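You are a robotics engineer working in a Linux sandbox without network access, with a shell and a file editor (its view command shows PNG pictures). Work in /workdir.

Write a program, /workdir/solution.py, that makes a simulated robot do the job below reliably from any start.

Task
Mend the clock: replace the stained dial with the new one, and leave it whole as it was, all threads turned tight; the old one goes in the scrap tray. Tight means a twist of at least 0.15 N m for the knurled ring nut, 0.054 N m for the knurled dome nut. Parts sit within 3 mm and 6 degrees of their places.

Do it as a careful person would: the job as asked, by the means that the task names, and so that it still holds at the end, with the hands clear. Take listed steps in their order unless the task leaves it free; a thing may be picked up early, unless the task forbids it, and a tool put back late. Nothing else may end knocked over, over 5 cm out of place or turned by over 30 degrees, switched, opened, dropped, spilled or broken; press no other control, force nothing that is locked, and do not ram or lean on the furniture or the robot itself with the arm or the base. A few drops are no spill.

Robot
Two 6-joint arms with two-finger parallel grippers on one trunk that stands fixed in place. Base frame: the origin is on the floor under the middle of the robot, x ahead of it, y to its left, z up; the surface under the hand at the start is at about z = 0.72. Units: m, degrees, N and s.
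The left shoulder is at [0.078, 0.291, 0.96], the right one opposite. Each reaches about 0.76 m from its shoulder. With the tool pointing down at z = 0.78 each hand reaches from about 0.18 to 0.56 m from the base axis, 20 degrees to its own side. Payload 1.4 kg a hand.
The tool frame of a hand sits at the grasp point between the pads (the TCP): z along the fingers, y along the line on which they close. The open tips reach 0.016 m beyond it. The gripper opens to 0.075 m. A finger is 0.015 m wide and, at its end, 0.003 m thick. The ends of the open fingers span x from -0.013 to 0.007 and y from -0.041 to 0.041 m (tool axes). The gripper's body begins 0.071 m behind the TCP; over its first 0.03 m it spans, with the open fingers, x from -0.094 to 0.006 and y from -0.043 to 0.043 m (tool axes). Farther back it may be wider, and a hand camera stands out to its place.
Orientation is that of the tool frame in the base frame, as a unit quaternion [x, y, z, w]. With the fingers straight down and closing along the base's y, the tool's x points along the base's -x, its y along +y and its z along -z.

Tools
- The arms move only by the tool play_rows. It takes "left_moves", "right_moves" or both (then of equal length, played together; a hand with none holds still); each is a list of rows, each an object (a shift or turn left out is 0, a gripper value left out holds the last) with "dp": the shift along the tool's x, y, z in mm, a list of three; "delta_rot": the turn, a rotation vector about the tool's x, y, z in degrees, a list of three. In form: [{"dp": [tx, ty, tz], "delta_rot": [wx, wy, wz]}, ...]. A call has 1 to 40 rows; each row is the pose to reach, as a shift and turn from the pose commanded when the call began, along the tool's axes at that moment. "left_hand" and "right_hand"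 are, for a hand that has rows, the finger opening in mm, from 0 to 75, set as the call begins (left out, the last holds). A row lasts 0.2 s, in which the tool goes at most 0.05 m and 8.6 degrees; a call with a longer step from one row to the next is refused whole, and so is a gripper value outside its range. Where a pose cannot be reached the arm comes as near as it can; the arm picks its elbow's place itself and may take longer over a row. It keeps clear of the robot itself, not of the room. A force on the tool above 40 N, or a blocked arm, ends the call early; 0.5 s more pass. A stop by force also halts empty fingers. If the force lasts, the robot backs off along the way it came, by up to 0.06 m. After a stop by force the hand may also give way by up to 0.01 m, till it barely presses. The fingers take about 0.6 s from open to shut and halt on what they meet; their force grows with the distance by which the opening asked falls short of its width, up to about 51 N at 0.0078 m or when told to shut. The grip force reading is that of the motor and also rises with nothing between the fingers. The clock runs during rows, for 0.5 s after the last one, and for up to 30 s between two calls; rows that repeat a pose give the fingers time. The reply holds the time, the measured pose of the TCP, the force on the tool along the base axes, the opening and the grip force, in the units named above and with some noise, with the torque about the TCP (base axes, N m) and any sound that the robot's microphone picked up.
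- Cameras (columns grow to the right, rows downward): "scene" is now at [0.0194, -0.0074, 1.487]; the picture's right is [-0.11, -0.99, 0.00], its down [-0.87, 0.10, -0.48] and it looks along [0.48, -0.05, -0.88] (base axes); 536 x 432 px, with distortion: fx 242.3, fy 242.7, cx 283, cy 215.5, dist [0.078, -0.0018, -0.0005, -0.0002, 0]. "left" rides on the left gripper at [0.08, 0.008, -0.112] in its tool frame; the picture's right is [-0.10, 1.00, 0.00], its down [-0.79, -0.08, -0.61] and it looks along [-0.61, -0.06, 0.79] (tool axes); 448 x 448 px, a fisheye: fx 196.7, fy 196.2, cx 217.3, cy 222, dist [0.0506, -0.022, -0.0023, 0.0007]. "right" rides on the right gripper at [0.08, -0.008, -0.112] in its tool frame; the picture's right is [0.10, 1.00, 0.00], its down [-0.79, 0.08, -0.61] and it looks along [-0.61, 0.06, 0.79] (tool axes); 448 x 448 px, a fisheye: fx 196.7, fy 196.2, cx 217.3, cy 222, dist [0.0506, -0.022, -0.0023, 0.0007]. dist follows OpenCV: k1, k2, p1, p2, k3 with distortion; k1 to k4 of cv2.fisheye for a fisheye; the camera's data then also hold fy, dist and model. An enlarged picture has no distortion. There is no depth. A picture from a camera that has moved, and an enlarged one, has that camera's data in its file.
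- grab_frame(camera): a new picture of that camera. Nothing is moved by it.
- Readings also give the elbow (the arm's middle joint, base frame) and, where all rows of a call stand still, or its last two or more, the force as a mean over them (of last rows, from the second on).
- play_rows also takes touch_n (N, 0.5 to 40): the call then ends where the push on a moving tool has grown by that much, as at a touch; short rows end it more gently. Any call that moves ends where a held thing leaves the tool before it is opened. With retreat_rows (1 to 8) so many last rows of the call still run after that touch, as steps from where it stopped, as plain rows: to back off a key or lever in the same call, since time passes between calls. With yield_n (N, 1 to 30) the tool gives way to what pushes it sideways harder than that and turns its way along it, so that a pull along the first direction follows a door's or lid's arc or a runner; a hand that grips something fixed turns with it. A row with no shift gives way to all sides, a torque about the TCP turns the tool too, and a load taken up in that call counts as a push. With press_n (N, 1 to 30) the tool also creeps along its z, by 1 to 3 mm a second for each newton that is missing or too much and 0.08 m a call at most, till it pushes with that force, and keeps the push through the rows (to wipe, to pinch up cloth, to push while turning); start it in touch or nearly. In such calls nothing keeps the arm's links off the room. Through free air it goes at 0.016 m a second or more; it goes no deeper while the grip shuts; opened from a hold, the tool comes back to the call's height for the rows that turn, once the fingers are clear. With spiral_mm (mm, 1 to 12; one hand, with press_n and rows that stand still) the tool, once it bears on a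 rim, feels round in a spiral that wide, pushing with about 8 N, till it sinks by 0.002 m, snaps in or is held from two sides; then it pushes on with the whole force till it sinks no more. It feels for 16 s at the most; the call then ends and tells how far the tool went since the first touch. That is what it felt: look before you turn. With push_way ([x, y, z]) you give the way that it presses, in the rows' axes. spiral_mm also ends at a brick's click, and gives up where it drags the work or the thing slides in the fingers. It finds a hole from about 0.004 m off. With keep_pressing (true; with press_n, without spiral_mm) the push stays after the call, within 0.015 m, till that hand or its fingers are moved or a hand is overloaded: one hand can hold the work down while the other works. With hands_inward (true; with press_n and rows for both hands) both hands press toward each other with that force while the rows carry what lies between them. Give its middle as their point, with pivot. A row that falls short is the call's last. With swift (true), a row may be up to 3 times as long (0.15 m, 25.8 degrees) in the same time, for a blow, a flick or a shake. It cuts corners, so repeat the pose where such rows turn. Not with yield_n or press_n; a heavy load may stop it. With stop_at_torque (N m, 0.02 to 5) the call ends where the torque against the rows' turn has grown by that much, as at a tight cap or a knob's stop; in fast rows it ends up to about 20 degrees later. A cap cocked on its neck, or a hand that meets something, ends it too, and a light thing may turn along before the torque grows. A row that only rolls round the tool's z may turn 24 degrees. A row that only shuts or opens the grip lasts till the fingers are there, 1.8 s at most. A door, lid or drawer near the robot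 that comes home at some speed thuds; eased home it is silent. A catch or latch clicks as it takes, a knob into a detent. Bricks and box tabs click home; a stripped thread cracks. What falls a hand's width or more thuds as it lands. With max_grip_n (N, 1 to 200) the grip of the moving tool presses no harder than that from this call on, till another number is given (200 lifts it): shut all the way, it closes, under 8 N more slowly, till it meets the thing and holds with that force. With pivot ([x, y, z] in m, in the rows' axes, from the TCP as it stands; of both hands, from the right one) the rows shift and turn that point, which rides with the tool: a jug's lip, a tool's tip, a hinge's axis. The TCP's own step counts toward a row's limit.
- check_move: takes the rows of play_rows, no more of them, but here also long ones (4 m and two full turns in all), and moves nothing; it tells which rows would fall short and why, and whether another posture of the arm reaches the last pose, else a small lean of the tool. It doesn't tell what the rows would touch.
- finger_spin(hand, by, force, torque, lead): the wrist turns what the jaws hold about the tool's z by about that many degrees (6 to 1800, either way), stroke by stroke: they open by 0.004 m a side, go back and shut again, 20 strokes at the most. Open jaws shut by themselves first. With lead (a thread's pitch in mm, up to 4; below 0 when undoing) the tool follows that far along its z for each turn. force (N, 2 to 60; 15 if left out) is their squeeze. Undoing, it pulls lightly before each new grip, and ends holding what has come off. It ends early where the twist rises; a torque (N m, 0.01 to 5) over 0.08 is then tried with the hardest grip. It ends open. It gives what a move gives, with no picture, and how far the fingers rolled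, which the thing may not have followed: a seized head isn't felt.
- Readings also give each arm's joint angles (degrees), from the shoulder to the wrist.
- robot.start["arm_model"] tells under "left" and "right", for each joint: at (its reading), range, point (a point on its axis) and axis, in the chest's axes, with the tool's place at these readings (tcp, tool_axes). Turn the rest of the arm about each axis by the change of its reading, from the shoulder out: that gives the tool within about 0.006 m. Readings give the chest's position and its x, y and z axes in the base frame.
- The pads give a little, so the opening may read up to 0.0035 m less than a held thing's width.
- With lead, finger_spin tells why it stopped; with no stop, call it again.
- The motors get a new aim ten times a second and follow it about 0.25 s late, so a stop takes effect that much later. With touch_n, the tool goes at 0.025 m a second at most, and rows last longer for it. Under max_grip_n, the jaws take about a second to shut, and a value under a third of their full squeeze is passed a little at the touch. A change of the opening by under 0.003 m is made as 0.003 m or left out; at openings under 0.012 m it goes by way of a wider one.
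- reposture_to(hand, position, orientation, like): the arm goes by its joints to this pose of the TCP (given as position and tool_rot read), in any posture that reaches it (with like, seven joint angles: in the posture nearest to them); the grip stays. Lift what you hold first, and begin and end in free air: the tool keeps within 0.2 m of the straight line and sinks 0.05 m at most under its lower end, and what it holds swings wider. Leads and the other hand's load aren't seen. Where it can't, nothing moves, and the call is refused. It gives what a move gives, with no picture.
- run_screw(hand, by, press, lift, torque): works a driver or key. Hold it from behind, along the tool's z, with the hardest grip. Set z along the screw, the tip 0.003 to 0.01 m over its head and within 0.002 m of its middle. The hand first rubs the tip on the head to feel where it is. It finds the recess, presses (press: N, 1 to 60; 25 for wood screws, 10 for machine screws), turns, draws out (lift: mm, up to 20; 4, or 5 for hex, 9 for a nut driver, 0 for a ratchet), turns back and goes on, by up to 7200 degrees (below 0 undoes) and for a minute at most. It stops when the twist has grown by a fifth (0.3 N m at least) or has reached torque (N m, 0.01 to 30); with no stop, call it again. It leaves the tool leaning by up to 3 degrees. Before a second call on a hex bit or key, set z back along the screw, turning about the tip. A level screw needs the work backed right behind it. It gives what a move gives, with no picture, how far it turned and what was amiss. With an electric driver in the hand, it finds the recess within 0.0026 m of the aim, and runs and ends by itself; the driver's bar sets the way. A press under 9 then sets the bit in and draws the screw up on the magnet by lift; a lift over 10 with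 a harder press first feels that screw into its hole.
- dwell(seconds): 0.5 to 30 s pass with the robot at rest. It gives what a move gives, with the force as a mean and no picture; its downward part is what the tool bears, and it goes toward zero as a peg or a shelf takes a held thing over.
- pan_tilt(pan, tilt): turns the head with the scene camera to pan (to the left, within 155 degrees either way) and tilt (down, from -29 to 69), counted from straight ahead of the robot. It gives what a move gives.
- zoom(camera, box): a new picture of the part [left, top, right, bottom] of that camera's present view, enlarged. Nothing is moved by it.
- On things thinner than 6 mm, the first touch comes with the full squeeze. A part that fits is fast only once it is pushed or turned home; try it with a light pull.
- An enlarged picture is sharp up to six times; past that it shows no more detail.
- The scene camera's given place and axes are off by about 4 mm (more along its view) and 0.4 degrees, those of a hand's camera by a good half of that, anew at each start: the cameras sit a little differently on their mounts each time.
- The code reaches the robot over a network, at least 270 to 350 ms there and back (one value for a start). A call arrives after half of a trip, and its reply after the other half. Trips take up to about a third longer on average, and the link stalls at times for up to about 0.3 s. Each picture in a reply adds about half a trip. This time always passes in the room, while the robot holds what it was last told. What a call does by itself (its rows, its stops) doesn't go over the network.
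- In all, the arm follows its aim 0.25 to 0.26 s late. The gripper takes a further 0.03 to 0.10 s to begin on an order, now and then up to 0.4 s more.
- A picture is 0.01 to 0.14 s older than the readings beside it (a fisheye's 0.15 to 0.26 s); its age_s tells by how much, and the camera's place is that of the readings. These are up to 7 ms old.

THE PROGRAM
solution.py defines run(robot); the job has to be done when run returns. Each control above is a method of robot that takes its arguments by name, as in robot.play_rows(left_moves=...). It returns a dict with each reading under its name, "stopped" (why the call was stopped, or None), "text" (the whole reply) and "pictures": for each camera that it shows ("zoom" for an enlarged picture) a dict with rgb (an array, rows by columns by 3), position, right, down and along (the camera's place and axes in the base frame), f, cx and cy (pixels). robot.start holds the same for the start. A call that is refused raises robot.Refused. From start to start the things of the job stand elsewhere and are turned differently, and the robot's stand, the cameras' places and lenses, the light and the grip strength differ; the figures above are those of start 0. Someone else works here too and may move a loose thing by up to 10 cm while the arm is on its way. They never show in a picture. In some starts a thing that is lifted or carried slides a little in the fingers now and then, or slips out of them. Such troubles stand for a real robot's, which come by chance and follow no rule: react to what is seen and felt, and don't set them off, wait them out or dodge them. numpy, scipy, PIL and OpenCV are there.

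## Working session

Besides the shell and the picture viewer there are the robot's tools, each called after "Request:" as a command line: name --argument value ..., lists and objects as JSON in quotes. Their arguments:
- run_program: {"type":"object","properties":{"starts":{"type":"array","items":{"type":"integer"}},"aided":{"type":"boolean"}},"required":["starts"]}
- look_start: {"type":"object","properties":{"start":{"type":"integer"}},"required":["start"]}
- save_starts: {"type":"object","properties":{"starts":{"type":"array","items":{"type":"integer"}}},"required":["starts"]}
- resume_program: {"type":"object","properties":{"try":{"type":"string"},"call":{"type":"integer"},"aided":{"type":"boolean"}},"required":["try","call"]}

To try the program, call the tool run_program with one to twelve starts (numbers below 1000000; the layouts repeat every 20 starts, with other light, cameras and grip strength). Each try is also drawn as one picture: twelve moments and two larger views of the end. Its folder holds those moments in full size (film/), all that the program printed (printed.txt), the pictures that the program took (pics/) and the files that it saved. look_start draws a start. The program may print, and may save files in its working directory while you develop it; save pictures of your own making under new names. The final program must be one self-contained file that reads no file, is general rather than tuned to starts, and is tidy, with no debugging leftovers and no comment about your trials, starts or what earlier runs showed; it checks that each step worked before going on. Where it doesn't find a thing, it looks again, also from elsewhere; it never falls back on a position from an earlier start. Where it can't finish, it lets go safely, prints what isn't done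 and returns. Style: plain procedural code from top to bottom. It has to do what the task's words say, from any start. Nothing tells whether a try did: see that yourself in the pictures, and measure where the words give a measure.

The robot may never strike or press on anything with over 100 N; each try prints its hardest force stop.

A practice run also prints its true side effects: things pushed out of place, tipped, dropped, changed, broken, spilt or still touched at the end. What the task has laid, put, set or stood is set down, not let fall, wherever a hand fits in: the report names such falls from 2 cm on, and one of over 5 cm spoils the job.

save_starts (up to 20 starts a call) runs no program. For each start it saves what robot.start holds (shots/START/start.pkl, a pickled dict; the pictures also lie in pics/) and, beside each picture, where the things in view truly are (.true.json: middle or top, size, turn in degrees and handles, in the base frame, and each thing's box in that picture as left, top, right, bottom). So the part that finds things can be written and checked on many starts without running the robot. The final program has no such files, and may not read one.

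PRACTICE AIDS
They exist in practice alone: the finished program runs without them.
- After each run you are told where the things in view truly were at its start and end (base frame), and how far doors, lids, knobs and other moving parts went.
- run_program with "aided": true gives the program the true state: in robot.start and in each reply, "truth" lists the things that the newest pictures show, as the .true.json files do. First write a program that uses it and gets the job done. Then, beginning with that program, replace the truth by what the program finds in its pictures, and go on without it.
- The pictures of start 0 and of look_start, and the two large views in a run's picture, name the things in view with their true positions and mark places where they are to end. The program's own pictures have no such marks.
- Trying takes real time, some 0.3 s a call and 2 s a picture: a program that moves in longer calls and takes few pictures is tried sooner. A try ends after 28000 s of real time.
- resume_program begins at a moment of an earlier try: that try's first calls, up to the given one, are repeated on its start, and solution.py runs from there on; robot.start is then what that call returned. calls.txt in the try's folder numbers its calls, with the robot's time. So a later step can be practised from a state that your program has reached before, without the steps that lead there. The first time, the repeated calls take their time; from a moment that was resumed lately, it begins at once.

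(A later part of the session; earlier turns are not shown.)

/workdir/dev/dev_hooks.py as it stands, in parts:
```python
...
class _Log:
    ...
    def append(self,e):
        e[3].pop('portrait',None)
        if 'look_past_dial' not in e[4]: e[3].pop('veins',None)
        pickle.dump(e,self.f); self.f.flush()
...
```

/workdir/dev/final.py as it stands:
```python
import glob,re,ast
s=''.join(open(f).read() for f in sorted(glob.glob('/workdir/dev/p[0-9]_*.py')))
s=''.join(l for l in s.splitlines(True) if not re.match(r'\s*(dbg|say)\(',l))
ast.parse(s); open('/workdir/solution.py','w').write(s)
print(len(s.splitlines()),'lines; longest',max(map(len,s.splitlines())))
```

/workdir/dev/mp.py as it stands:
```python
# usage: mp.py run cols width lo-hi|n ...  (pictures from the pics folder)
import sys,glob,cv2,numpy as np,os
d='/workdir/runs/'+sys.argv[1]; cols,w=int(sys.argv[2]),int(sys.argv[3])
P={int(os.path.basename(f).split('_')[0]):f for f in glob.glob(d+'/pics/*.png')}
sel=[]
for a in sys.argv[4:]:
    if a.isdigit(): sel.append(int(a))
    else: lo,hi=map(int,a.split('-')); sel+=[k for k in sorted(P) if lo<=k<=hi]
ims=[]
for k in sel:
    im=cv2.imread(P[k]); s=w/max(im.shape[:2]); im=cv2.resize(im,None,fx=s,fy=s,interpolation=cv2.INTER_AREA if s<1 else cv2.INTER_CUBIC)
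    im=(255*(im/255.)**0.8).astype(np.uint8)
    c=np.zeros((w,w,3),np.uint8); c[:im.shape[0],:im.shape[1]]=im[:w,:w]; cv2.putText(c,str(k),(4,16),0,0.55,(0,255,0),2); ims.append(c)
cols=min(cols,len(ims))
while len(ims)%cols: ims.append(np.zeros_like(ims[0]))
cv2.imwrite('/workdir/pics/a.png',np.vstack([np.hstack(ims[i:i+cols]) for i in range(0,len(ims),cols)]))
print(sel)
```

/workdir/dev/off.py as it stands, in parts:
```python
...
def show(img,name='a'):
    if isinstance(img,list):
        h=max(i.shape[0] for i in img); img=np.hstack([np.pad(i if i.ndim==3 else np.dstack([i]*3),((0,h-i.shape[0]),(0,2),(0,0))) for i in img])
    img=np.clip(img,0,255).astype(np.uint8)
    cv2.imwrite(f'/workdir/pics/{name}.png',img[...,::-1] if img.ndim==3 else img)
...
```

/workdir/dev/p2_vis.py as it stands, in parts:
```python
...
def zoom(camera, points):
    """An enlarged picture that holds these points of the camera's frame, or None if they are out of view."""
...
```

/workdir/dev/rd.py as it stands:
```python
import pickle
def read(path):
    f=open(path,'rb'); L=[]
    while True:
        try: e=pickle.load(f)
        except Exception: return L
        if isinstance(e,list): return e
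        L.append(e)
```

View /workdir/pics/a.png

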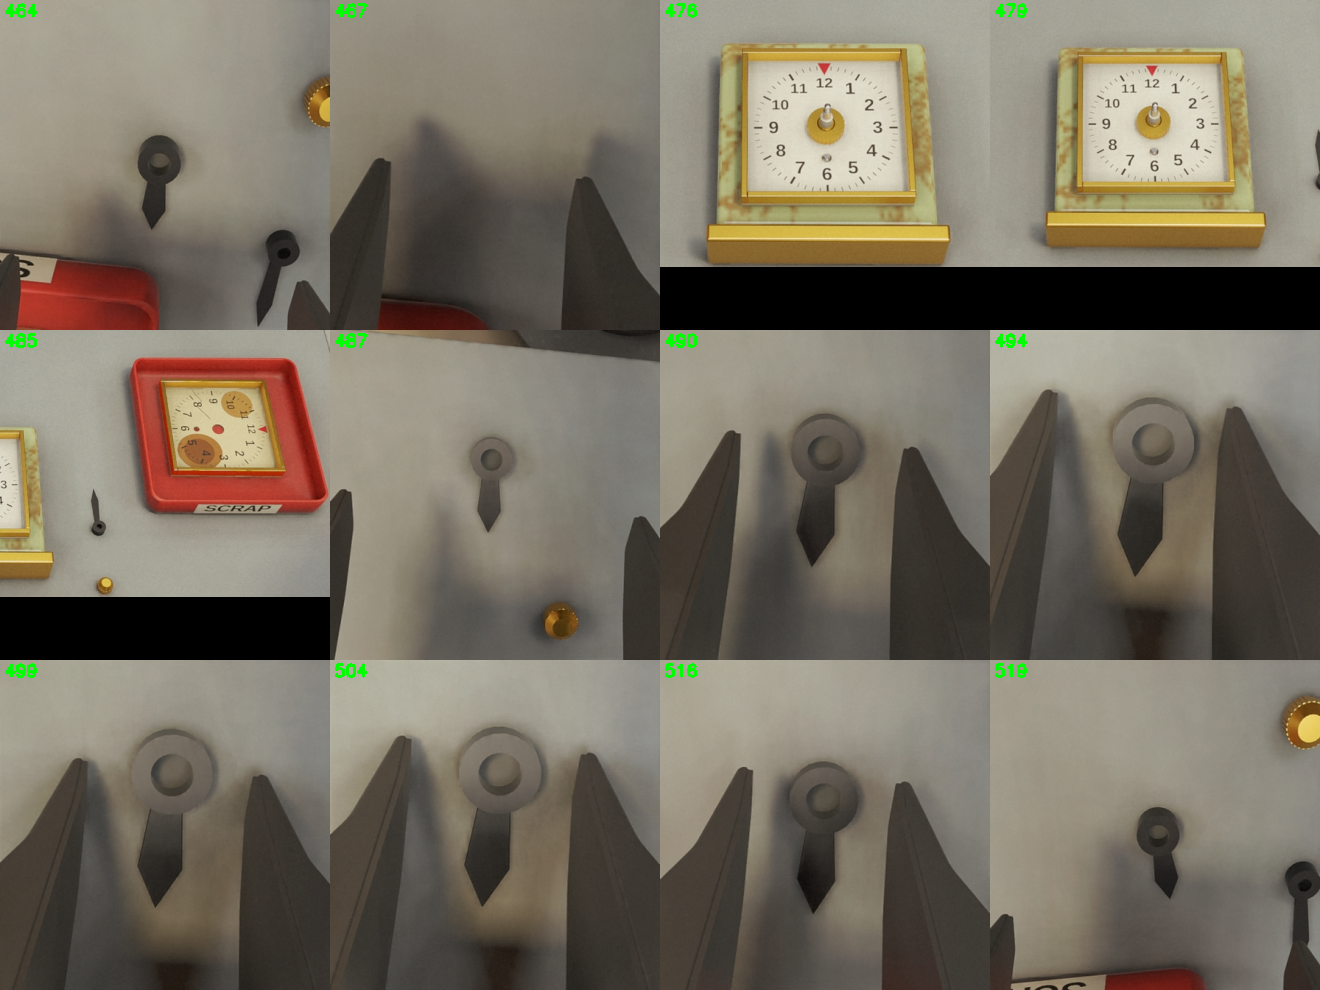

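```bash
cd /workdir; grep -n -A32 "^def crowding" dev/p*.py | cut -d- -f3- ; grep -n -B1 -A22 "^def choose_spot" dev/p*.py | cut -d- -f3-; grep -n "S.tray" dev/p*.py
```

```text
dev/p4_work.py:50:def crowding(goal):
    """How badly a hand at this pose crowds the case, the tray, the parts, what stands behind and the robot's stand."""
    points = apply(goal, BULK)
    over = points[:, 2] - TABLE
    boxes = [(S.clock @ shift(y=-6 * MM), 76 * MM, SLAB + (2 if on_case(goal[:3, 3]) else 14) * MM),
             (S.clock, 15 * MM, 75 * MM)]
    boxes += [(part.pose @ shift(y=part.blade / 2), (12 * MM, 12 * MM + part.blade / 2), part.height + 4 * MM)
              for part in S.parts if part.pose is not None and norm(part.pose[:2, 3] - goal[:2, 3]) > 5 * MM]
    boxes += [(S.tray, 85 * MM, 30 * MM)] if norm(goal[:2, 3] - S.tray[:2, 3]) > 0.08 else []
    cost = 0.0
    for pose, half, top in boxes:
        room = (np.abs(apply(inv(pose), points)[:, :2]) - half).max(axis=1)
        cost += (np.clip(1 - room / (12 * MM), 0, 3) * (over < top)).max() * 2
    behind = apply(inv(S.clock), points)[:, 1] - 0.4 * over - 0.11
    cost += behind.max(initial=0) / 0.04 + (0.2 - points[over < 0.17, 0]).max(initial=0) / (4 * MM)
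    return cost + 5 * (over[BULK[:, 2] < 0] < 12 * MM).any()


def retries(goal):
    """How often a grip at about this pose has been tried before."""
    return sum(norm(miss(goal, tried) * (40, 40, 40, 4, 4, 4)) < 1 for tried in S.tried)


def choose_spot(part, *grips):
    """A bare place near the clock for a part, within reach of the working arm and of each further (arm, grip)."""
    room, points = clearance()
    for other in S.parts:
        for y in (0, other.blade) if other is not part and other.spot is not None else ():
            taken = norm(points - apply(other.spot, (0, y, 0)), axis=2) - (0 if y else other.width / 2)
            room = np.minimum(room, np.maximum(taken - 0.004, 0))
    local = apply(inv(S.clock), points)
    cost = 0.3 * norm(local[..., :2], axis=2) + 0.15 * norm(points[..., :2] - S.arm.points[0][:2], axis=2)
    cost += (local[..., 1] > 0.05) + 0.4 * np.maximum(0.33 - points[..., 0], 0) - np.minimum(room, 0.05)

dev/p4_work.py:73:def choose_spot(part, *grips):
    """A bare place near the clock for a part, within reach of the working arm and of each further (arm, grip)."""
    room, points = clearance()
    for other in S.parts:
        for y in (0, other.blade) if other is not part and other.spot is not None else ():
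            taken = norm(points - apply(other.spot, (0, y, 0)), axis=2) - (0 if y else other.width / 2)
            room = np.minimum(room, np.maximum(taken - 0.004, 0))
    local = apply(inv(S.clock), points)
    cost = 0.3 * norm(local[..., :2], axis=2) + 0.15 * norm(points[..., :2] - S.arm.points[0][:2], axis=2)
    cost += (local[..., 1] > 0.05) + 0.4 * np.maximum(0.33 - points[..., 0], 0) - np.minimum(room, 0.05)
    grips += ((S.arm, hold(np.eye(4), 0, 0, part.pitch)),)
    for index in np.argsort(cost, axis=None)[:9000:15]:
        for yaw in (0, 45, -45, 90, -90) if room.flat[index] > 0.028 else ():
            spot = level(*points.reshape(-1, 3)[index], heading(S.clock) + yaw)
            tip = norm(points - apply(spot, (0, part.blade, 0)), axis=2).argmin()
            if room.flat[tip] > 0.018 and all(
                    crowding(spot @ grip) < 0.1 and posture(arm, spot @ shift(0, y, z) @ grip) is not None
                    for arm, grip in grips for y, z in ((-0.012, 0), (0.012, 0.09))):
                part.spot = spot
                return
    raise Trouble("there is no room to lay the %s down" % part.name)


dev/p3_scene.py:218:    for pose, half in ((S.dial, 0.07), (S.clock, 0.08), (S.tray, 0.09)):
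dev/p4_work.py:58:    boxes += [(S.tray, 85 * MM, 30 * MM)] if norm(goal[:2, 3] - S.tray[:2, 3]) > 0.08 else []
dev/p5_dial.py:108:        S.tray = search("scrap tray", find_tray)
dev/p5_dial.py:112:        if np.abs(apply(inv(S.tray), old[:3, 3])[:2]).max() < 32 * MM and not tilt_of(old):
dev/p5_dial.py:114:        arm, grip, goal, _ = plan_carry(old, [S.tray @ level(0, 0, PLATE, yaw) for yaw in (0, 90, 180, 270)])
dev/p7_main.py:28:    S.tray = search("scrap tray", find_tray)
```

```bash
cd /workdir; python3 dev/mp.py 053_start409 4 330 522 526 531 565 566 569 573 577 582 600 601 604
```

```text
[522, 526, 531, 565, 566, 569, 573, 577, 582, 600, 601, 604]
```

View /workdir/pics/a.png

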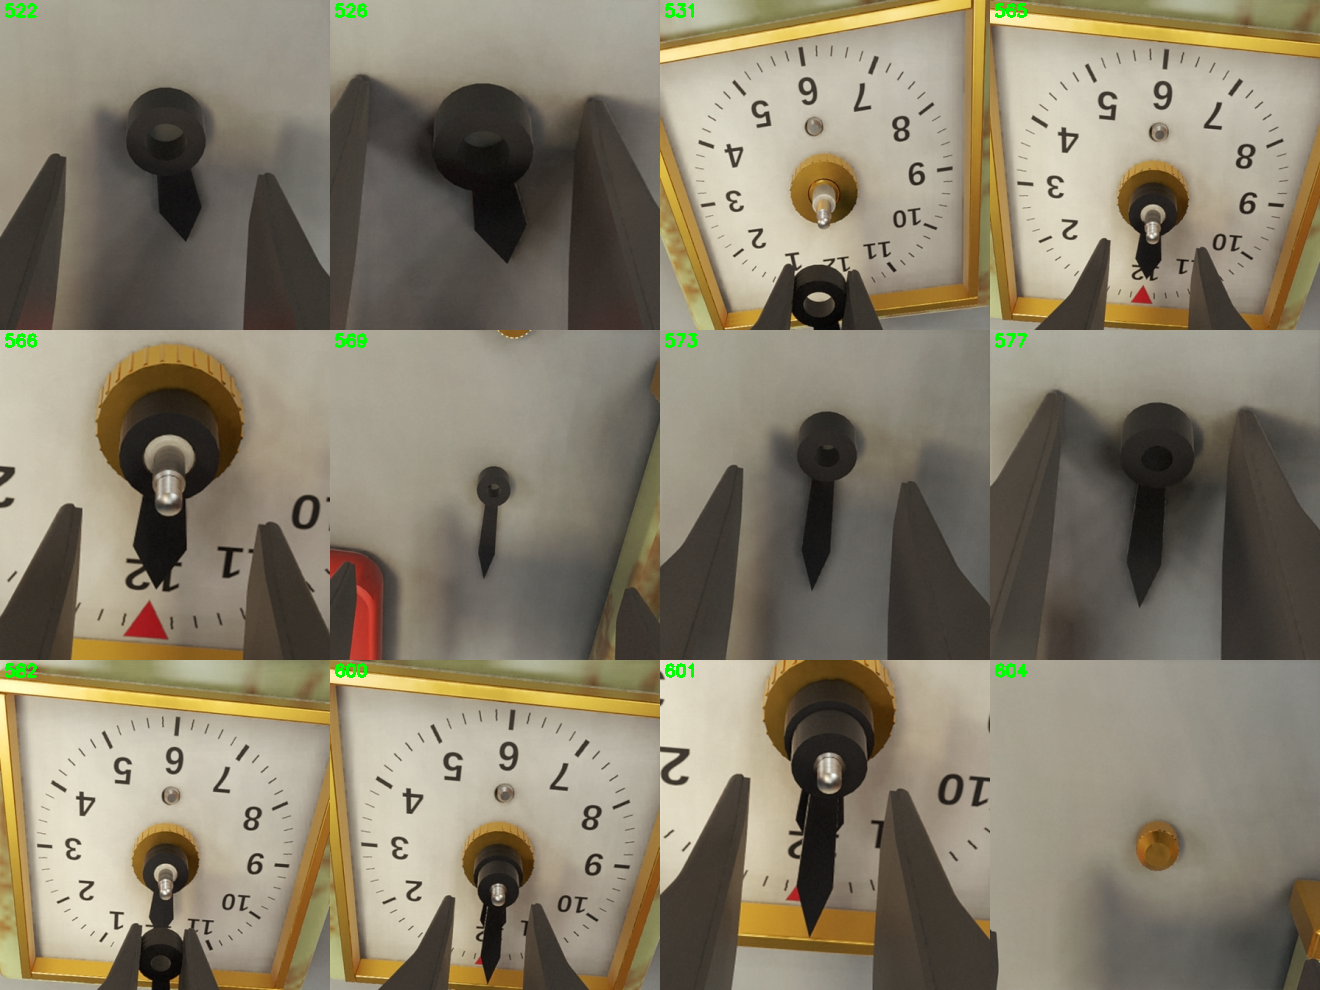

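```bash
cd /workdir; python3 - <<'E'
import cv2,glob,numpy as np
fs=sorted(glob.glob('runs/053_start409/film/*.png'))
ims=[]
for f in [fs[1]]+fs[5:]:
    im=cv2.imread(f); h,w=im.shape[:2]
    c=im[int(.33*h):int(.7*h),int(.48*w):int(.85*w)]
    c=cv2.resize(c,(330,266),interpolation=cv2.INTER_CUBIC); cv2.putText(c,f.split('/')[-1],(4,16),0,.5,(0,255,0),2); ims.append(c)
cv2.imwrite('pics/b.png',np.vstack([np.hstack(ims[:4]),np.hstack(ims[4:8])]))
E
```

```text
(no output)
```

View /workdir/pics/b.png

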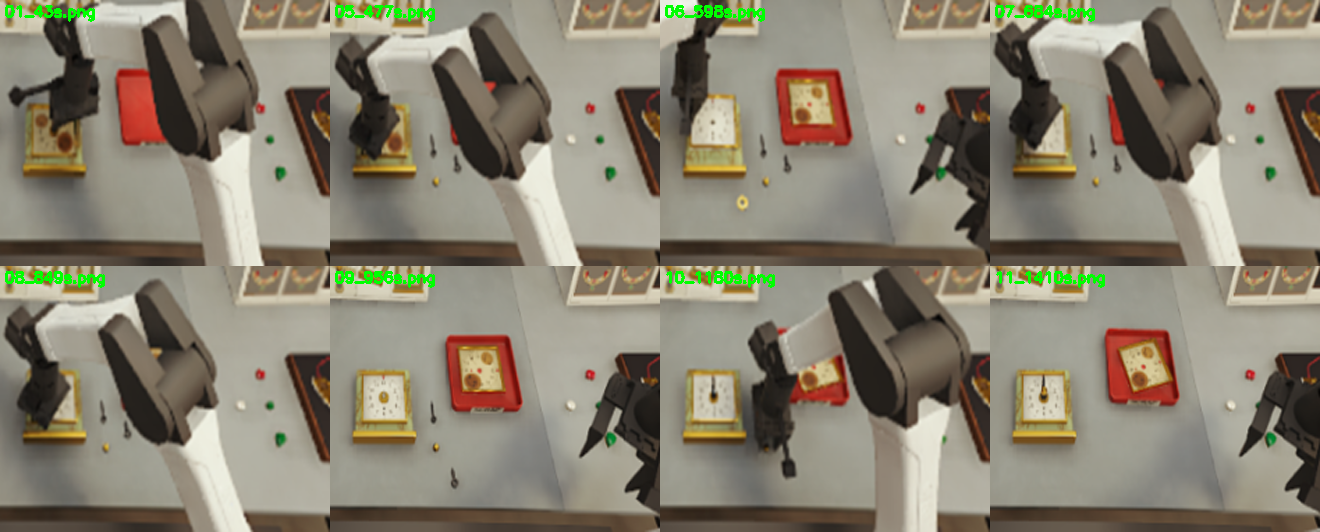

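```bash
cd /workdir/dev; cat off.py | head -30; grep -n -A14 "^def park\|^def land\|^def travel\|^def rise\|^def release\|^def let_go" p*.py | cut -d- -f3- | head -120; grep -n -A4 "^BULK" p*.py
```

```text
import glob,pickle,os
for f in sorted(glob.glob('/workdir/dev/p[0-9]_*.py')): exec(compile(open(f).read(),f,'exec'))
np.set_printoptions(precision=2, suppress=True, linewidth=200)
def load(n):
    d=glob.glob('/workdir/runs/%03d_*'%n)[0]
    return pickle.load(open(d+'/log.pkl','rb'))
def ent(L,n): return [e for e in L if e[3].get('n')==n][0]
def pic(e): return list(e[2]['pictures'].values())[0]
def show(img,name='a'):
    if isinstance(img,list):
        h=max(i.shape[0] for i in img); img=np.hstack([np.pad(i if i.ndim==3 else np.dstack([i]*3),((0,h-i.shape[0]),(0,2),(0,0))) for i in img])
    img=np.clip(img,0,255).astype(np.uint8)
    cv2.imwrite(f'/workdir/pics/{name}.png',img[...,::-1] if img.ndim==3 else img)
def gridlines(im,step):
    im=im.copy(); im[::step]=im[::step]*0.5+[0,127,0]; im[:,::step]=im[:,::step]*0.5+[0,127,0]; return im
from rd import read
def loadd(d): return read('/workdir/runs/'+d+'/log.pkl')
say=print
def overlay(picture,part,pose,half=0.03):
    cell=0.0002; m=outline(part,inv(pose)[:3,3],0,cell); h=len(m)//2
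    im=sample(picture,pose,grid(h*cell,cell)).astype(np.float32); im=255*(im/255)**0.7
    e=cv2.Canny((m*255).astype(np.uint8),50,100)>0; im[e]=[0,255,0]
    if part.blade: im=im[:h+70,h-90:h+90]
    return im
import json
def filepic(run,n):
    f=glob.glob('/workdir/runs/%s/pics/%03d_*.png'%(run,n) if isinstance(n,int) else '/workdir/runs/%s/pics/%s.png'%(run,n))[0]
    p=json.load(open(f[:-3]+'json')); p['rgb']=cv2.imread(f)[...,::-1].copy(); return p
p1_core.py:263:def travel(arm, goal, gap=None, pace=1.0, load=np.eye(4), **options):
    """Rise, then go to a pose by the joints without dipping on the way; a load, given in the hand, stays level."""
    last = posture(arm, goal)
    if last is None:
        raise Trouble("a pose is beyond the %s arm's reach" % arm.name)
    rise(arm)
    first = arm.want
    ends = [forward(arm, q + arm.error) @ load for q in (first, last)]
    floor = min(end[2, 3] for end in ends)
    size = max(norm(ends[0][:3, 3] - ends[1][:3, 3]) / 0.03, np.degrees(np.abs(last - first).max()) / 9)
    path = []
    for share in np.linspace(0, 1, int(size / pace) + 4)[1:-1]:
        q = first + (last - first) * (1 - np.cos(share * np.pi)) / 2 + arm.error
        pose = forward(arm, q) @ load
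        if pose[2, 2] > 0:

p4_work.py:113:def rise(arm):
    """Get clear of everything: back along the fingers if they are empty and the arm allows it, else straight up."""
    pose = where(arm)
    lift = CARRY - (pose if arm.held is None else pose @ arm.held)[2, 3]
    if lift < 3 * MM:
        return
    goal = pose @ shift(z=lift / pose[2, 2])
    if arm.held is not None or posture(arm, goal) is None:
        goal = shift(z=lift) @ pose
    move(arm, goal, step=9 * MM)
    if norm(miss(goal, where(arm))[:3]) > 6 * MM:
        learn_sag(arm, 0.7)
        fingers(arm, None, 2)


p4_work.py:128:def land(arm, goal):
    """Sink to a pose, and on if need be, until something bears the hand; then ease off to a light touch."""
    for depth in range(3, 110, 4):
        before = where(arm)[2, 3]
        move(arm, shift(z=-depth * MM) @ goal, step=3 * MM)
        if where(arm)[2, 3] > before - 1.6 * MM or pull_up(arm) < -8:
            break
    dbg('land', depth, arm=arm)
    press(arm, 2)


p4_work.py:139:def release(arm, room):
    fingers(arm, arm.gap + room)
    arm.held = None


def set_down(arm, place):
    """Carry the held thing to a level place and leave it there."""
    goal = place @ inv(arm.held)
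    travel(arm, shift(z=CARRY - place[2, 3]) @ goal, pace=0.7, load=arm.held)
    move(arm, shift(z=16 * MM) @ goal, step=15 * MM)
    land(arm, goal)
    dbg('down', arm=arm)
    release(arm, 14 * MM)
    move(arm, shift(z=26 * MM) @ goal, step=6 * MM)


p4_work.py:155:def let_go(arm):
    """Lay a carried thing down, or ease off whatever else the fingers grip, and get clear."""
    if arm.held is not None and gripping(arm):
        with suppress(Trouble):
            set_down(arm, arm.refuge)
    if gripping(arm):
        with suppress(Trouble):
            land(arm, where(arm))
    else:
        press(arm, 0)
    release(arm, 10 * MM)
    rise(arm)


# ---------------------------------------------------------------- taking the parts off

p4_work.py:315:def park(arm, part):
    set_down(arm, part.spot)
    part.pose = part.spot
    spot_part(arm, part, 15 * MM, 21)
    dbg('parked', part.name, arm=arm)
    rise(arm)


def seek(part):
    """Look for a lost part with the head, then with the hands' cameras around its place; None if none sees it lying."""
    stand_back()
    turn_head(*S.gaze)
    found = find_part(part)
    for x, y in product((-65 * MM, 65 * MM), repeat=2):
        tile = level(*(part.spot[:3, 3] + (x, y, 0)), -90)
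p1_core.py:89:BULK = MM * np.array([(x, side * y, z) for side in (1, -1) for x, y, z in        # outline of a hand, from TIP
p1_core.py-90-                      ((0, 16, 0), (-20, 26, -32), (6, 26, -32), (-58, 40, -58), (-95, 43, -87), (6, 43, -87),
p1_core.py-91-                       (98, 25, -125), (70, 25, -105), (-95, 43, -160))])
p1_core.py-92-
p1_core.py-93-
```

```bash
cd /workdir; cat > solution.py <<'E'
def run(robot):
    for cam in ("scene", "right"):
        r = robot.grab_frame(camera=cam)
        for t in r["truth"]:
            if any(k in t["name"] for k in ("tray", "stained", "hour")):
                print(cam, {k: v for k, v in t.items() if k not in ("box", "size", "handles")})
    print(r["right_position"], r["right_tool_rot"], r["right_force"])
E
```

```text
(no output)
```

Request:
resume_program --try "053_start409" --call 467 --aided true

```text
start 409: the program crashed; ended at 1018 s after 2 calls; force stops 0; side effects: none; picture: runs/054_start409/film.png
truly, at the start (base frame, m): new dial middle [0.434, 0.178, 0.727], turned -106.0 degrees; knurled ring nut middle [0.42, -0.04, 0.757], turned -90.0 degrees; hour hand middle [0.432, -0.04, 0.765], turned -90.0 degrees; minute hand middle [0.439, -0.04, 0.774], turned -90.0 degrees; knurled dome nut middle [0.42, -0.04, 0.784], turned -90.0 degrees; stained dial middle [0.42, -0.04, 0.757], turned -90.0 degrees; scrap tray top [0.49, -0.3, 0.724], turned -90.0 degrees; onyx clock case middle [0.414, -0.04, 0.752], turned -90.0 degrees; scrap tray middle [0.49, -0.3, 0.734], turned -90.0 degrees; rose attar vial middle [0.41, 0.445, 0.75], turned -78.0 degrees; round gem middle [0.42, -0.51, 0.726], turned -90.0 degrees
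truly, at the end (base frame, m): new dial middle [0.42, -0.04, 0.757], turned -90.0 degrees; knurled ring nut middle [0.419, -0.04, 0.757], turned 11.0 degrees; hour hand middle [0.371, -0.221, 0.724], turned -89.0 degrees; minute hand middle [0.408, -0.166, 0.724], turned -89.0 degrees; knurled dome nut middle [0.329, -0.166, 0.726], turned -128.0 degrees; stained dial middle [0.509, -0.311, 0.731], turned -166.0 degrees; scrap tray top [0.506, -0.297, 0.724], turned -92.0 degrees; scrap tray middle [0.506, -0.297, 0.734], turned -92.0 degrees; onyx clock case middle [0.413, -0.04, 0.752], turned -90.0 degrees; khus attar vial middle [0.36, 0.525, 0.75], turned -55.0 degrees; rose attar vial middle [0.41, 0.445, 0.75], turned -78.0 degrees; round gem middle [0.42, -0.51, 0.726], turned -90.0 degrees; jasmine attar vial middle [0.49, 0.525, 0.75], turned -110.0 degrees; drop gem middle [0.348, -0.579, 0.726], turned 60.0 degrees; small round gem middle [0.42, -0.58, 0.726], turned -90.0 degrees; square gem middle [0.49, -0.58, 0.726], turned -110.0 degrees
scene {'name': 'hour hand', 'centre': [0.371, -0.221, 0.724], 'yaw': -89.0, 'tilt': 0, 'foot_top_z': [0.72, 0.728]}
scene {'name': 'stained dial', 'centre': [0.509, -0.311, 0.731], 'yaw': -166.0, 'tilt': 0, 'foot_top_z': [0.724, 0.738]}
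scene {'name': 'scrap tray', 'top': [0.506, -0.297, 0.724], 'yaw': -92.0}
scene {'name': 'scrap tray', 'centre': [0.506, -0.297, 0.734], 'yaw': -92.0, 'tilt': 0, 'foot_top_z': [0.72, 0.748]}
right {'name': 'hour hand', 'centre': [0.371, -0.221, 0.724], 'yaw': -89.0, 'tilt': 0, 'foot_top_z': [0.72, 0.728]}
right {'name': 'stained dial', 'centre': [0.509, -0.311, 0.731], 'yaw': -166.0, 'tilt': 0, 'foot_top_z': [0.724, 0.738]}
right {'name': 'scrap tray', 'top': [0.506, -0.297, 0.724], 'yaw': -92.0}
right {'name': 'scrap tray', 'centre': [0.506, -0.297, 0.734], 'yaw': -92.0, 'tilt': 0, 'foot_top_z': [0.72, 0.748]}
Traceback (most recent call last):
  File "solution.py", line 7, in run
    print(r["right_position"], r["right_tool_rot"], r["right_force"])
          ~^^^^^^^^^^^^^^^^^^
KeyError: 'right_position'
```

```bash
cd /workdir; cat > solution.py <<'E'
def run(robot):
    r = robot.dwell(seconds=0.5)
    print(r["right_position"], r["right_tool_rot"], r["right_force"], r["right_joint angles"])
E
```

```text
(no output)
```

Request:
resume_program --try "053_start409" --call 457 --aided true

```text
start 409: the program ran to its end; ended at 1002 s after 1 calls; force stops 0; side effects: clock hour is still touched; picture: runs/055_start409/film.png
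truly, at the start (base frame, m): new dial middle [0.434, 0.178, 0.727], turned -106.0 degrees; knurled ring nut middle [0.42, -0.04, 0.757], turned -90.0 degrees; hour hand middle [0.432, -0.04, 0.765], turned -90.0 degrees; minute hand middle [0.439, -0.04, 0.774], turned -90.0 degrees; knurled dome nut middle [0.42, -0.04, 0.784], turned -90.0 degrees; stained dial middle [0.42, -0.04, 0.757], turned -90.0 degrees; scrap tray top [0.49, -0.3, 0.724], turned -90.0 degrees; onyx clock case middle [0.414, -0.04, 0.752], turned -90.0 degrees; scrap tray middle [0.49, -0.3, 0.734], turned -90.0 degrees; rose attar vial middle [0.41, 0.445, 0.75], turned -78.0 degrees; round gem middle [0.42, -0.51, 0.726], turned -90.0 degrees
truly, at the end (base frame, m): new dial middle [0.42, -0.04, 0.757], turned -90.0 degrees; knurled ring nut middle [0.419, -0.04, 0.757], turned 11.0 degrees; hour hand middle [0.367, -0.22, 0.801], turned -89.0 degrees; minute hand middle [0.408, -0.166, 0.724], turned -89.0 degrees; knurled dome nut middle [0.329, -0.166, 0.726], turned -128.0 degrees; stained dial middle [0.5, -0.299, 0.731], turned 180.0 degrees; scrap tray top [0.49, -0.3, 0.724], turned -90.0 degrees; scrap tray middle [0.49, -0.3, 0.734], turned -90.0 degrees; onyx clock case middle [0.413, -0.04, 0.752], turned -90.0 degrees; khus attar vial middle [0.36, 0.525, 0.75], turned -55.0 degrees; rose attar vial middle [0.41, 0.445, 0.75], turned -78.0 degrees; round gem middle [0.42, -0.51, 0.726], turned -90.0 degrees; jasmine attar vial middle [0.49, 0.525, 0.75], turned -110.0 degrees; drop gem middle [0.348, -0.579, 0.726], turned 60.0 degrees; small round gem middle [0.42, -0.58, 0.726], turned -90.0 degrees; square gem middle [0.49, -0.58, 0.726], turned -110.0 degrees
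[0.3596, -0.2212, 0.8144] [-0.025, 0.985, 0.007, -0.172] [-3.4, -0.4, 0.2] [11.4, 45.4, 0.0, 86.7, 67.4, 85.9, 7.7]
```

```bash
cd /workdir; cat > solution.py <<'E'
def run(robot):
    r = robot.zoom(camera="scene", box=[300, 165, 420, 275])
    for t in r["truth"]:
        if any(k in t["name"] for k in ("tray", "stained", "hour")):
            print({k: v for k, v in t.items() if k not in ("box", "size", "handles")})
    r = robot.zoom(camera="right", box=[100, 150, 348, 400])
    r = robot.grab_frame(camera="left")
    r = robot.dwell(seconds=0.5)
    print(r["right_position"], r["right_tool_rot"], r["right_force"], r["right_joint angles"])
E
```

```text
(no output)
```

Request:
resume_program --try "053_start409" --call 460 --aided true

```text
start 409: the program ran to its end; ended at 1009 s after 4 calls; force stops 0; side effects: clock hour is still touched; clock scrap is still touched; picture: runs/056_start409/film.png
truly, at the start (base frame, m): new dial middle [0.434, 0.178, 0.727], turned -106.0 degrees; knurled ring nut middle [0.42, -0.04, 0.757], turned -90.0 degrees; hour hand middle [0.432, -0.04, 0.765], turned -90.0 degrees; minute hand middle [0.439, -0.04, 0.774], turned -90.0 degrees; knurled dome nut middle [0.42, -0.04, 0.784], turned -90.0 degrees; stained dial middle [0.42, -0.04, 0.757], turned -90.0 degrees; scrap tray top [0.49, -0.3, 0.724], turned -90.0 degrees; onyx clock case middle [0.414, -0.04, 0.752], turned -90.0 degrees; scrap tray middle [0.49, -0.3, 0.734], turned -90.0 degrees; rose attar vial middle [0.41, 0.445, 0.75], turned -78.0 degrees; round gem middle [0.42, -0.51, 0.726], turned -90.0 degrees
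truly, at the end (base frame, m): new dial middle [0.42, -0.04, 0.757], turned -90.0 degrees; knurled ring nut middle [0.419, -0.04, 0.757], turned 11.0 degrees; hour hand middle [0.363, -0.222, 0.726], turned -89.0 degrees; minute hand middle [0.408, -0.166, 0.724], turned -89.0 degrees; knurled dome nut middle [0.329, -0.166, 0.726], turned -128.0 degrees; stained dial middle [0.5, -0.299, 0.731], turned 180.0 degrees; scrap tray top [0.49, -0.3, 0.724], turned -90.0 degrees; scrap tray middle [0.49, -0.3, 0.734], turned -90.0 degrees; onyx clock case middle [0.413, -0.04, 0.752], turned -90.0 degrees; khus attar vial middle [0.36, 0.525, 0.75], turned -55.0 degrees; rose attar vial middle [0.41, 0.445, 0.75], turned -78.0 degrees; round gem middle [0.42, -0.51, 0.726], turned -90.0 degrees; jasmine attar vial middle [0.49, 0.525, 0.75], turned -110.0 degrees; drop gem middle [0.348, -0.579, 0.726], turned 60.0 degrees; small round gem middle [0.42, -0.58, 0.726], turned -90.0 degrees; square gem middle [0.49, -0.58, 0.726], turned -110.0 degrees
{'name': 'hour hand', 'centre': [0.363, -0.222, 0.726], 'yaw': -89.0, 'tilt': 1, 'foot_top_z': [0.722, 0.731]}
{'name': 'stained dial', 'centre': [0.5, -0.299, 0.731], 'yaw': 180.0, 'tilt': 0, 'foot_top_z': [0.724, 0.738]}
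{'name': 'scrap tray', 'top': [0.49, -0.3, 0.724], 'yaw': -90.0}
{'name': 'scrap tray', 'centre': [0.49, -0.3, 0.734], 'yaw': -90.0, 'tilt': 0, 'foot_top_z': [0.72, 0.748]}
[0.3556, -0.2222, 0.7391] [-0.024, 0.983, 0.006, -0.183] [-1.8, 0.7, 4.8] [11.4, 55.3, 0.0, 88.5, 56.8, 85.8, 7.8]
```

```bash
cd /workdir; python3 dev/final.py; ls runs/056_start409/pics | grep png | tail -5; cd dev; python3 - <<'E'
from off import *
fs=sorted(glob.glob('/workdir/runs/056_start409/pics/*.png'))[-3:]
ims=[cv2.imread(f)[...,::-1] for f in fs]
show([cv2.resize(255*(i/255.)**.7,None,fx=440/i.shape[0],fy=440/i.shape[0],interpolation=cv2.INTER_AREA) for i in ims])
E
sed -n 80,93p p1_core.py; grep -n -A8 "^def hold" p*.py | cut -d- -f3-; grep -n "crowding\|BULK" p*.py; sed -n 1,32p p7_main.py; grep -n "pitch" p[2-5]*.py
```

```text
1803 lines; longest 120
517_zoom.png
518_zoom.png
519_left.png


def blend(a, b, share):
    rotation = cv2.Rodrigues(rotvec(b[:3, :3] @ a[:3, :3].T) * share)[0] @ a[:3, :3]
    return frame(rotation, a[:3, 3] + (b[:3, 3] - a[:3, 3]) * share)


DOWN = frame(np.diag([-1.0, 1.0, -1.0]))      # fingers down, camera on the -x side
TIP = shift(1 * MM, 0, 16 * MM)               # middle of the fingers' flat ends, in the tool frame
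BULK = MM * np.array([(x, side * y, z) for side in (1, -1) for x, y, z in        # outline of a hand, from TIP
                      ((0, 16, 0), (-20, 26, -32), (6, 26, -32), (-58, 40, -58), (-95, 43, -87), (6, 43, -87),
                       (98, 25, -125), (70, 25, -105), (-95, 43, -160))])


p4_work.py:12:def hold(pose, z, yaw=0.0, pitch=None):
    """Pose of finger ends that straddle the axis of a frame; at yaw 0 the camera is on its -y side."""
    return pose @ level(0, 0, z, 90 + yaw) @ DOWN @ turn(y=-(S.pitch if pitch is None else pitch))


def height(arm):
    return where(arm)[2, 3] - MOUNTED



p4_work.py:179:def holding(arm, part):
    return abs(arm.gap - part.width + 1.2 * MM) < 2.2 * MM


def grip_part(arm, part, newtons):
    fingers(arm, 0, 6, max_grip_n=newtons)
    if not holding(arm, part):
        raise Trouble("the %s is not between the fingers" % part.name)


p4_work.py:274:def hold_down(arm):
    """Press the shut fingers on the dial beside the shaft, leaning away from it."""
    side = 0 if arm.name == "left" else 180
    goal = hold(S.clock @ turn(z=side) @ shift(-31 * MM) @ turn(y=-45), 0, side, 0)
    make_way(arm)
    travel(arm, shift(z=70 * MM) @ goal, gap=0)
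    look(arm, S.clock, 30 * MM)
    move(arm, shift(z=25 * MM) @ goal)
    look(arm, S.clock)
p1_core.py:89:BULK = MM * np.array([(x, side * y, z) for side in (1, -1) for x, y, z in        # outline of a hand, from TIP
p1_core.py:248:    bulk = apply(goal, BULK)
p4_work.py:50:def crowding(goal):
p4_work.py:52:    points = apply(goal, BULK)
p4_work.py:65:    return cost + 5 * (over[BULK[:, 2] < 0] < 12 * MM).any()
p4_work.py:89:                    crowding(spot @ grip) < 0.1 and posture(arm, spot @ shift(0, y, z) @ grip) is not None
p4_work.py:332:        if found is None and arms and crowding(goal) < 1:
p5_dial.py:24:            costs.append(crowding(dial @ grip) + 0.5 * retries(dial @ grip) + stretch + tilt_of(grip) / 40)
p6_back.py:25:        cost += crowding(goal) + 1.1 * retries(goal) + (askew and abs(yaw) < 165)


# ---------------------------------------------------------------- the job

def share_work():
    """Choose the working hand and places for the parts, and measure that hand's camera over the bare table."""
    choose_arm(S.arms.values())
    travel(S.arm, hold(S.clock, ABOVE + 10 * MM))
    look(S.arm, S.clock, 30 * MM)
    choose_arm([S.arm])
    S.reckoning, S.planned = None, S.clock
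    for part in S.parts:
        part.pitch = steady_pitch() if part.blade else S.pitch
        if part.pose is None:
            choose_spot(part)
    for part in S.parts:
        travel(S.arm, hold(part.spot, 0.09, 0, part.pitch), gap=75 * MM)
        if calibrate_eye(S.arm):
            return
    raise Trouble("the hand's camera does not make out its fingers")


def survey():
    stand_back()
    find_clock()
    S.portrait = picture_clock()
    S.dial = search("new dial", lambda: find_dial("new"))
    S.tray = search("scrap tray", find_tray)
    share_work()
    S.faced = True


p2_vis.py:257:                           blade=blade[-1][1] * MM if blade else 0.0, lead=lead * MM, tight=tight, pitch=0,
p4_work.py:12:def hold(pose, z, yaw=0.0, pitch=None):
p4_work.py:14:    return pose @ level(0, 0, z, 90 + yaw) @ DOWN @ turn(y=-(S.pitch if pitch is None else pitch))
p4_work.py:21:def reaches(arm, yaw, pitch):
p4_work.py:24:    return posture(arm, shift(*out * 8 * MM / norm(out)) @ hold(S.clock, ABOVE + 10 * MM, yaw, pitch)) is not None
p4_work.py:30:    for least, pitch, arm in product((180, 110), range(0, 16, 2), arms):
p4_work.py:33:            while abs(span[end]) < 220 and reaches(arm, span[end] + step, pitch):
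p4_work.py:36:            S.arm, S.pitch, S.span = arm, pitch, (span[0] + 6, span[1] - 6)
p4_work.py:41:def steady_pitch():
p4_work.py:43:    for pitch in range(S.pitch, 14, 2):
p4_work.py:44:        q = posture(S.arm, hold(S.clock, SHAFT, 0, pitch))
p4_work.py:46:            return pitch
p4_work.py:83:    grips += ((S.arm, hold(np.eye(4), 0, 0, part.pitch)),)
p4_work.py:344:    part.handled, S.pitch = True, part.pitch
p5_dial.py:6:RIM_GRIPS = [hold(turn(z=wall) @ shift(WALL), 5.5 * MM * abs(np.sin(np.radians(pitch))), yaw, pitch)
p5_dial.py:7:             for wall in (0, 90, 180, 270) for yaw in (0, 180) for pitch in (0, 12, -12, 24, -24, 36)]
```

View /workdir/pics/a.png

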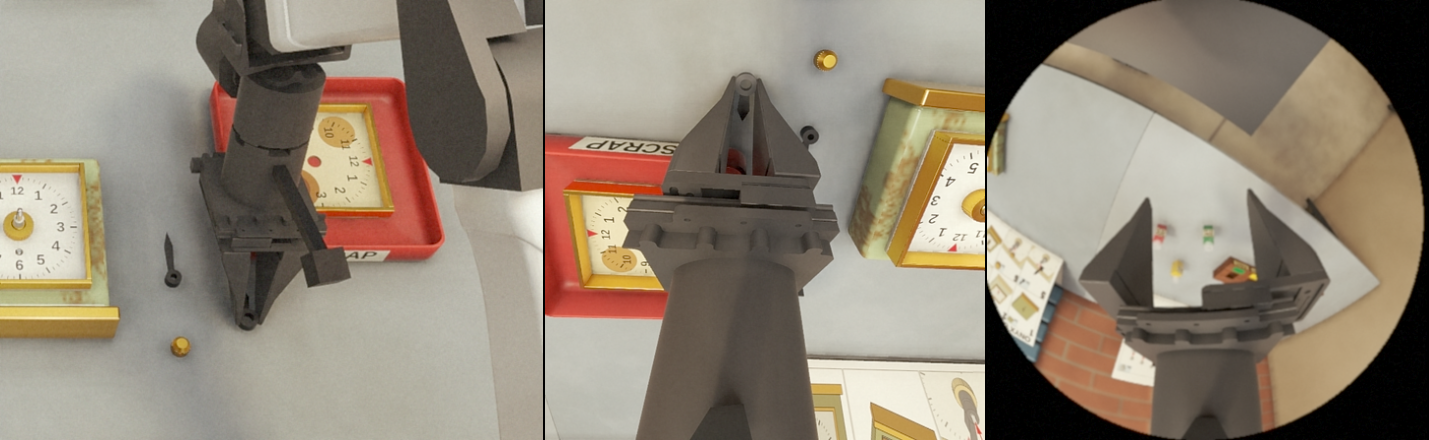

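```bash
cd /workdir; cmp solution.py dev/old/v053/solution.py && echo "solution = v053 final"; cd dev; sed -n 240,262p p1_core.py; sed -n 1,50p p5_dial.py; sed -n 15,49p p4_work.py; sed -n 200,225p p3_scene.py; sed -n 63,110p p7_main.py; ls *.py
```

```text
solution = v053 final
    """Push straight down from where the hand stands, by leading each joint as far as it gives."""
    give = -newtons * forward(arm, arm.q + arm.error, True)[1][2] / STIFFNESS
    start = arm.want - arm.q
    return play(arm, [arm.q + start + (give - start) * share for share in np.linspace(0, 1, 7)[1:]])


def posture(arm, goal):
    """Joint angles as read for a true pose, with room to spare at the limits, or None."""
    bulk = apply(goal, BULK)
    out = apply(goal, (0, 0, -0.2))[:2] - arm.points[0][:2]
    if norm(out) > 0.6 or ((bulk[:, 0] < 0.18) & (bulk[:, 2] < 0.885)).any():       # too far, or in the robot's stand
        return None
    q = np.radians([0.0, 50, 80, 55, 90, 0])
    q[0] = np.arctan2(out[1], out[0]) * arm.axes[0][2]
    pose, jacobian = forward(arm, q, True)
    q[5] = miss(goal, pose)[3:] @ jacobian[3:, 5]
    q = inverse(arm, goal, q) if slack(arm, q) > -20 else None
    if q is None:
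        return None
    q = np.radians(wrap(np.degrees(q))) - arm.error
    return q if slack(arm, q) > 5 and q[2] + arm.error[2] > np.radians(24) else None




# ---------------------------------------------------------------- swapping the dials

WALL = 53 * MM                # from a dial's middle to the middle of its rim
RIM_GRIPS = [hold(turn(z=wall) @ shift(WALL), 5.5 * MM * abs(np.sin(np.radians(pitch))), yaw, pitch)
             for wall in (0, 90, 180, 270) for yaw in (0, 180) for pitch in (0, 12, -12, 24, -24, 36)]


def lifted(dial):
    return raised(dial, CARRY + max(dial[2, 3] - MOUNTED, 0))


def grip_costs(arm, dial):
    """For each way to take a dial by its rim, how awkward it is at this place; infinite if out of reach."""
    costs = []
    for grip in RIM_GRIPS:
        ends = [posture(arm, pose @ grip) for pose in (lifted(dial), dial)]
        if any(q is None for q in ends):
            costs.append(np.inf)
        else:
            stretch = np.interp(np.degrees(ends[0][2]), (20, 40, 50), (4, 0.3, 0))
            stretch += max(0, 14 - min(slack(arm, q) for q in ends)) / 10
            costs.append(crowding(dial @ grip) + 0.5 * retries(dial @ grip) + stretch + tilt_of(grip) / 40)
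    return np.array(costs)


def best_carry(source, goals):
    """The cheapest (cost, arm, grip, goal) that takes a dial from the source to one of the goals."""
    best = (np.inf, None, None, None)
    for arm in S.arms.values():
        first = grip_costs(arm, source)
        for goal in goals if np.isfinite(first).any() else ():
            costs = first + grip_costs(arm, goal)
            if costs.min() < best[0]:
                best = (costs.min(), arm, RIM_GRIPS[costs.argmin()], goal)
    return best


def choose_stopover(dial, goals):
    """The cost and pose of a bare place at which to lay a dial down, so that another grip brings it to a goal."""
    room, points = clearance(dial)
    worth = np.minimum(room, 0.09) - 0.1 * norm(points[..., :2] - (0.38, 0.15), axis=2)
    worth[apply(inv(S.clock), points)[..., 1] > 0.08] = -1
    best = (np.inf, None)
    for _ in range(5):
        index = np.unravel_index(worth.argmax(), worth.shape)
        for yaw in range(0, 360, 45) if room[index] > 0.07 else ():
            stop = level(*points[index][:2], TABLE + PLATE, heading(S.clock) + yaw)
            edge = apply(inv(stop), points)[..., :2]


def height(arm):
    return where(arm)[2, 3] - MOUNTED


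def reaches(arm, yaw, pitch):
    """Whether a hand gets over the shaft at this yaw with room to spare."""
    out = (S.clock[:3, 3] - arm.points[0]) * (1, 1, 0)
    return posture(arm, shift(*out * 8 * MM / norm(out)) @ hold(S.clock, ABOVE + 10 * MM, yaw, pitch)) is not None


def choose_arm(arms):
    """The arm, lean of the tool and range of yaw that turn things on the shaft best."""
    arms = sorted(arms, key=lambda arm: norm(arm.points[0] - S.clock[:3, 3]))
    for least, pitch, arm in product((180, 110), range(0, 16, 2), arms):
        span = [0, 0]
        for end, step in ((0, -6), (1, 6)):
            while abs(span[end]) < 220 and reaches(arm, span[end] + step, pitch):
                span[end] += step
        if span[1] - span[0] > least and span[0] < -12 and span[1] > 12:
            S.arm, S.pitch, S.span = arm, pitch, (span[0] + 6, span[1] - 6)
            return
    raise Trouble("neither hand reaches the clock")


def steady_pitch():
    """The least lean of the tool at which the elbow is well bent over the shaft; a stretched arm moves in jerks."""
    for pitch in range(S.pitch, 14, 2):
        q = posture(S.arm, hold(S.clock, SHAFT, 0, pitch))
        if q is not None and q[2] + S.arm.error[2] > np.radians(64):
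            return pitch
    return 14


    for reach, swing in ((0.11, 4), (5 * MM, 0.3)):
        score, top = max((match_veins(picture, top @ turn(z=step * swing), reach) for step in range(-8, 9)),
                         key=lambda found: found[0])
    found = S.head @ top @ shift(z=PLATE)
    say('   case n%d %.2f' % (S.n, score), miss(found, S.clock) * [1e3, 1e3, 1e3, 57.3, 57.3, 57.3])
    if score > 0.6 and norm(miss(found, S.clock) * (1, 1, 1, 0, 0, 0.1)) > 3 * MM:
        S.clock = found


def clearance(taken=None):
    """For each pixel of the top view: how far the nearest thing or table edge is, and where the pixel lies."""
    view, points = top_view(TABLE)
    view = cv2.GaussianBlur(view, (0, 0), 1.0) + 10
    light = view.mean(axis=2)
    tint = view / light[..., None]
    near = np.abs(norm(points[..., :2] - S.clock[:2, 3], axis=2) - 0.14) < 0.03
    bare = norm(tint - np.median(tint[near], axis=0), axis=2) < 0.12
    bare &= np.abs(np.log(light / np.median(light[near]))) < 0.45
    for pose, half in ((S.dial, 0.07), (S.clock, 0.08), (S.tray, 0.09)):
        under = np.abs(apply(inv(pose), points)[..., :2]).max(axis=2) < half
        bare[under] = pose is taken and pose is S.dial
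    return cv2.distanceTransform(np.pad(bare, 1).astype(np.uint8), cv2.DIST_L2, 5)[1:-1, 1:-1] * CELL, points
def begin(robot):
    vars(S).update(robot=robot, reply=robot.start, lenses=robot.start["pictures"], heard="", overview=None,
                   arms={hand: make_arm(robot.start, hand) for hand in ("left", "right")},
                   parts=make_parts(), faced=False, reckoning=None, nearer=0.0, tried=[], spreads=list(SPREADS))


def list_steps():
    steps = [("find the things", survey)]
    steps += [("take the %s off" % part.name, take_off, part) for part in S.parts]
    steps += [("scrap the stained dial", scrap_dial), ("fit the new dial", fit_dial), ("look it over", look_over)]
    steps += [("put the %s back" % part.name, put_back, part) for part in S.parts[::-1]]
    return steps + [("clear the hands", stand_back)]


def run(robot):
    begin(robot)
    steps = list_steps()
    for number, (what, *step) in enumerate(steps):
        try:
            persist(*step)
        except (Trouble, robot.Refused) as trouble:
            print("Stopped: %s.\nNot done: %s." % (trouble, "; ".join(left[0] for left in steps[number:])))
            with suppress(Trouble, robot.Refused):
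                stand_back()
            return
        print("Done: %s." % what)
a1.py
a10.py
a11.py
a12.py
a13.py
a2.py
a3.py
a4.py
a5.py
a6.py
a7.py
a8.py
a9.py
base0.py
base1.py
cl.py
dev_hooks.py
e1.py
e10.py
e11.py
e12.py
e13.py
e14.py
e15.py
e16.py
e17.py
e18.py
e19.py
e2.py
e3.py
e4.py
e5.py
e6.py
e7.py
e8.py
e9.py
e_common.py
e_drop.py
e_strip.py
ed.py
edit.py
final.py
full.py
jumps.py
kin0.py
lay.py
lint.py
low.py
lw.py
mon.py
mont.py
mp.py
off.py
old_core.py
p1_core.py
p2_vis.py
p3_scene.py
p4_work.py
p5_dial.py
p6_back.py
p7_main.py
rd.py
sees.py
stop1.py
t1.py
t10.py
t11.py
t12.py
t13.py
t14.py
t15.py
t16.py
t17.py
t18.py
t19.py
t2.py
t20.py
t21.py
t22.py
t3.py
t4.py
t5.py
t6.py
t7.py
t8.py
t9.py
t_hold.py
t_plan.py
tiles.py
tmp.py
tr.py
vis0.py
vis1.py
x1.py
x_drop.py
x_near.py
```

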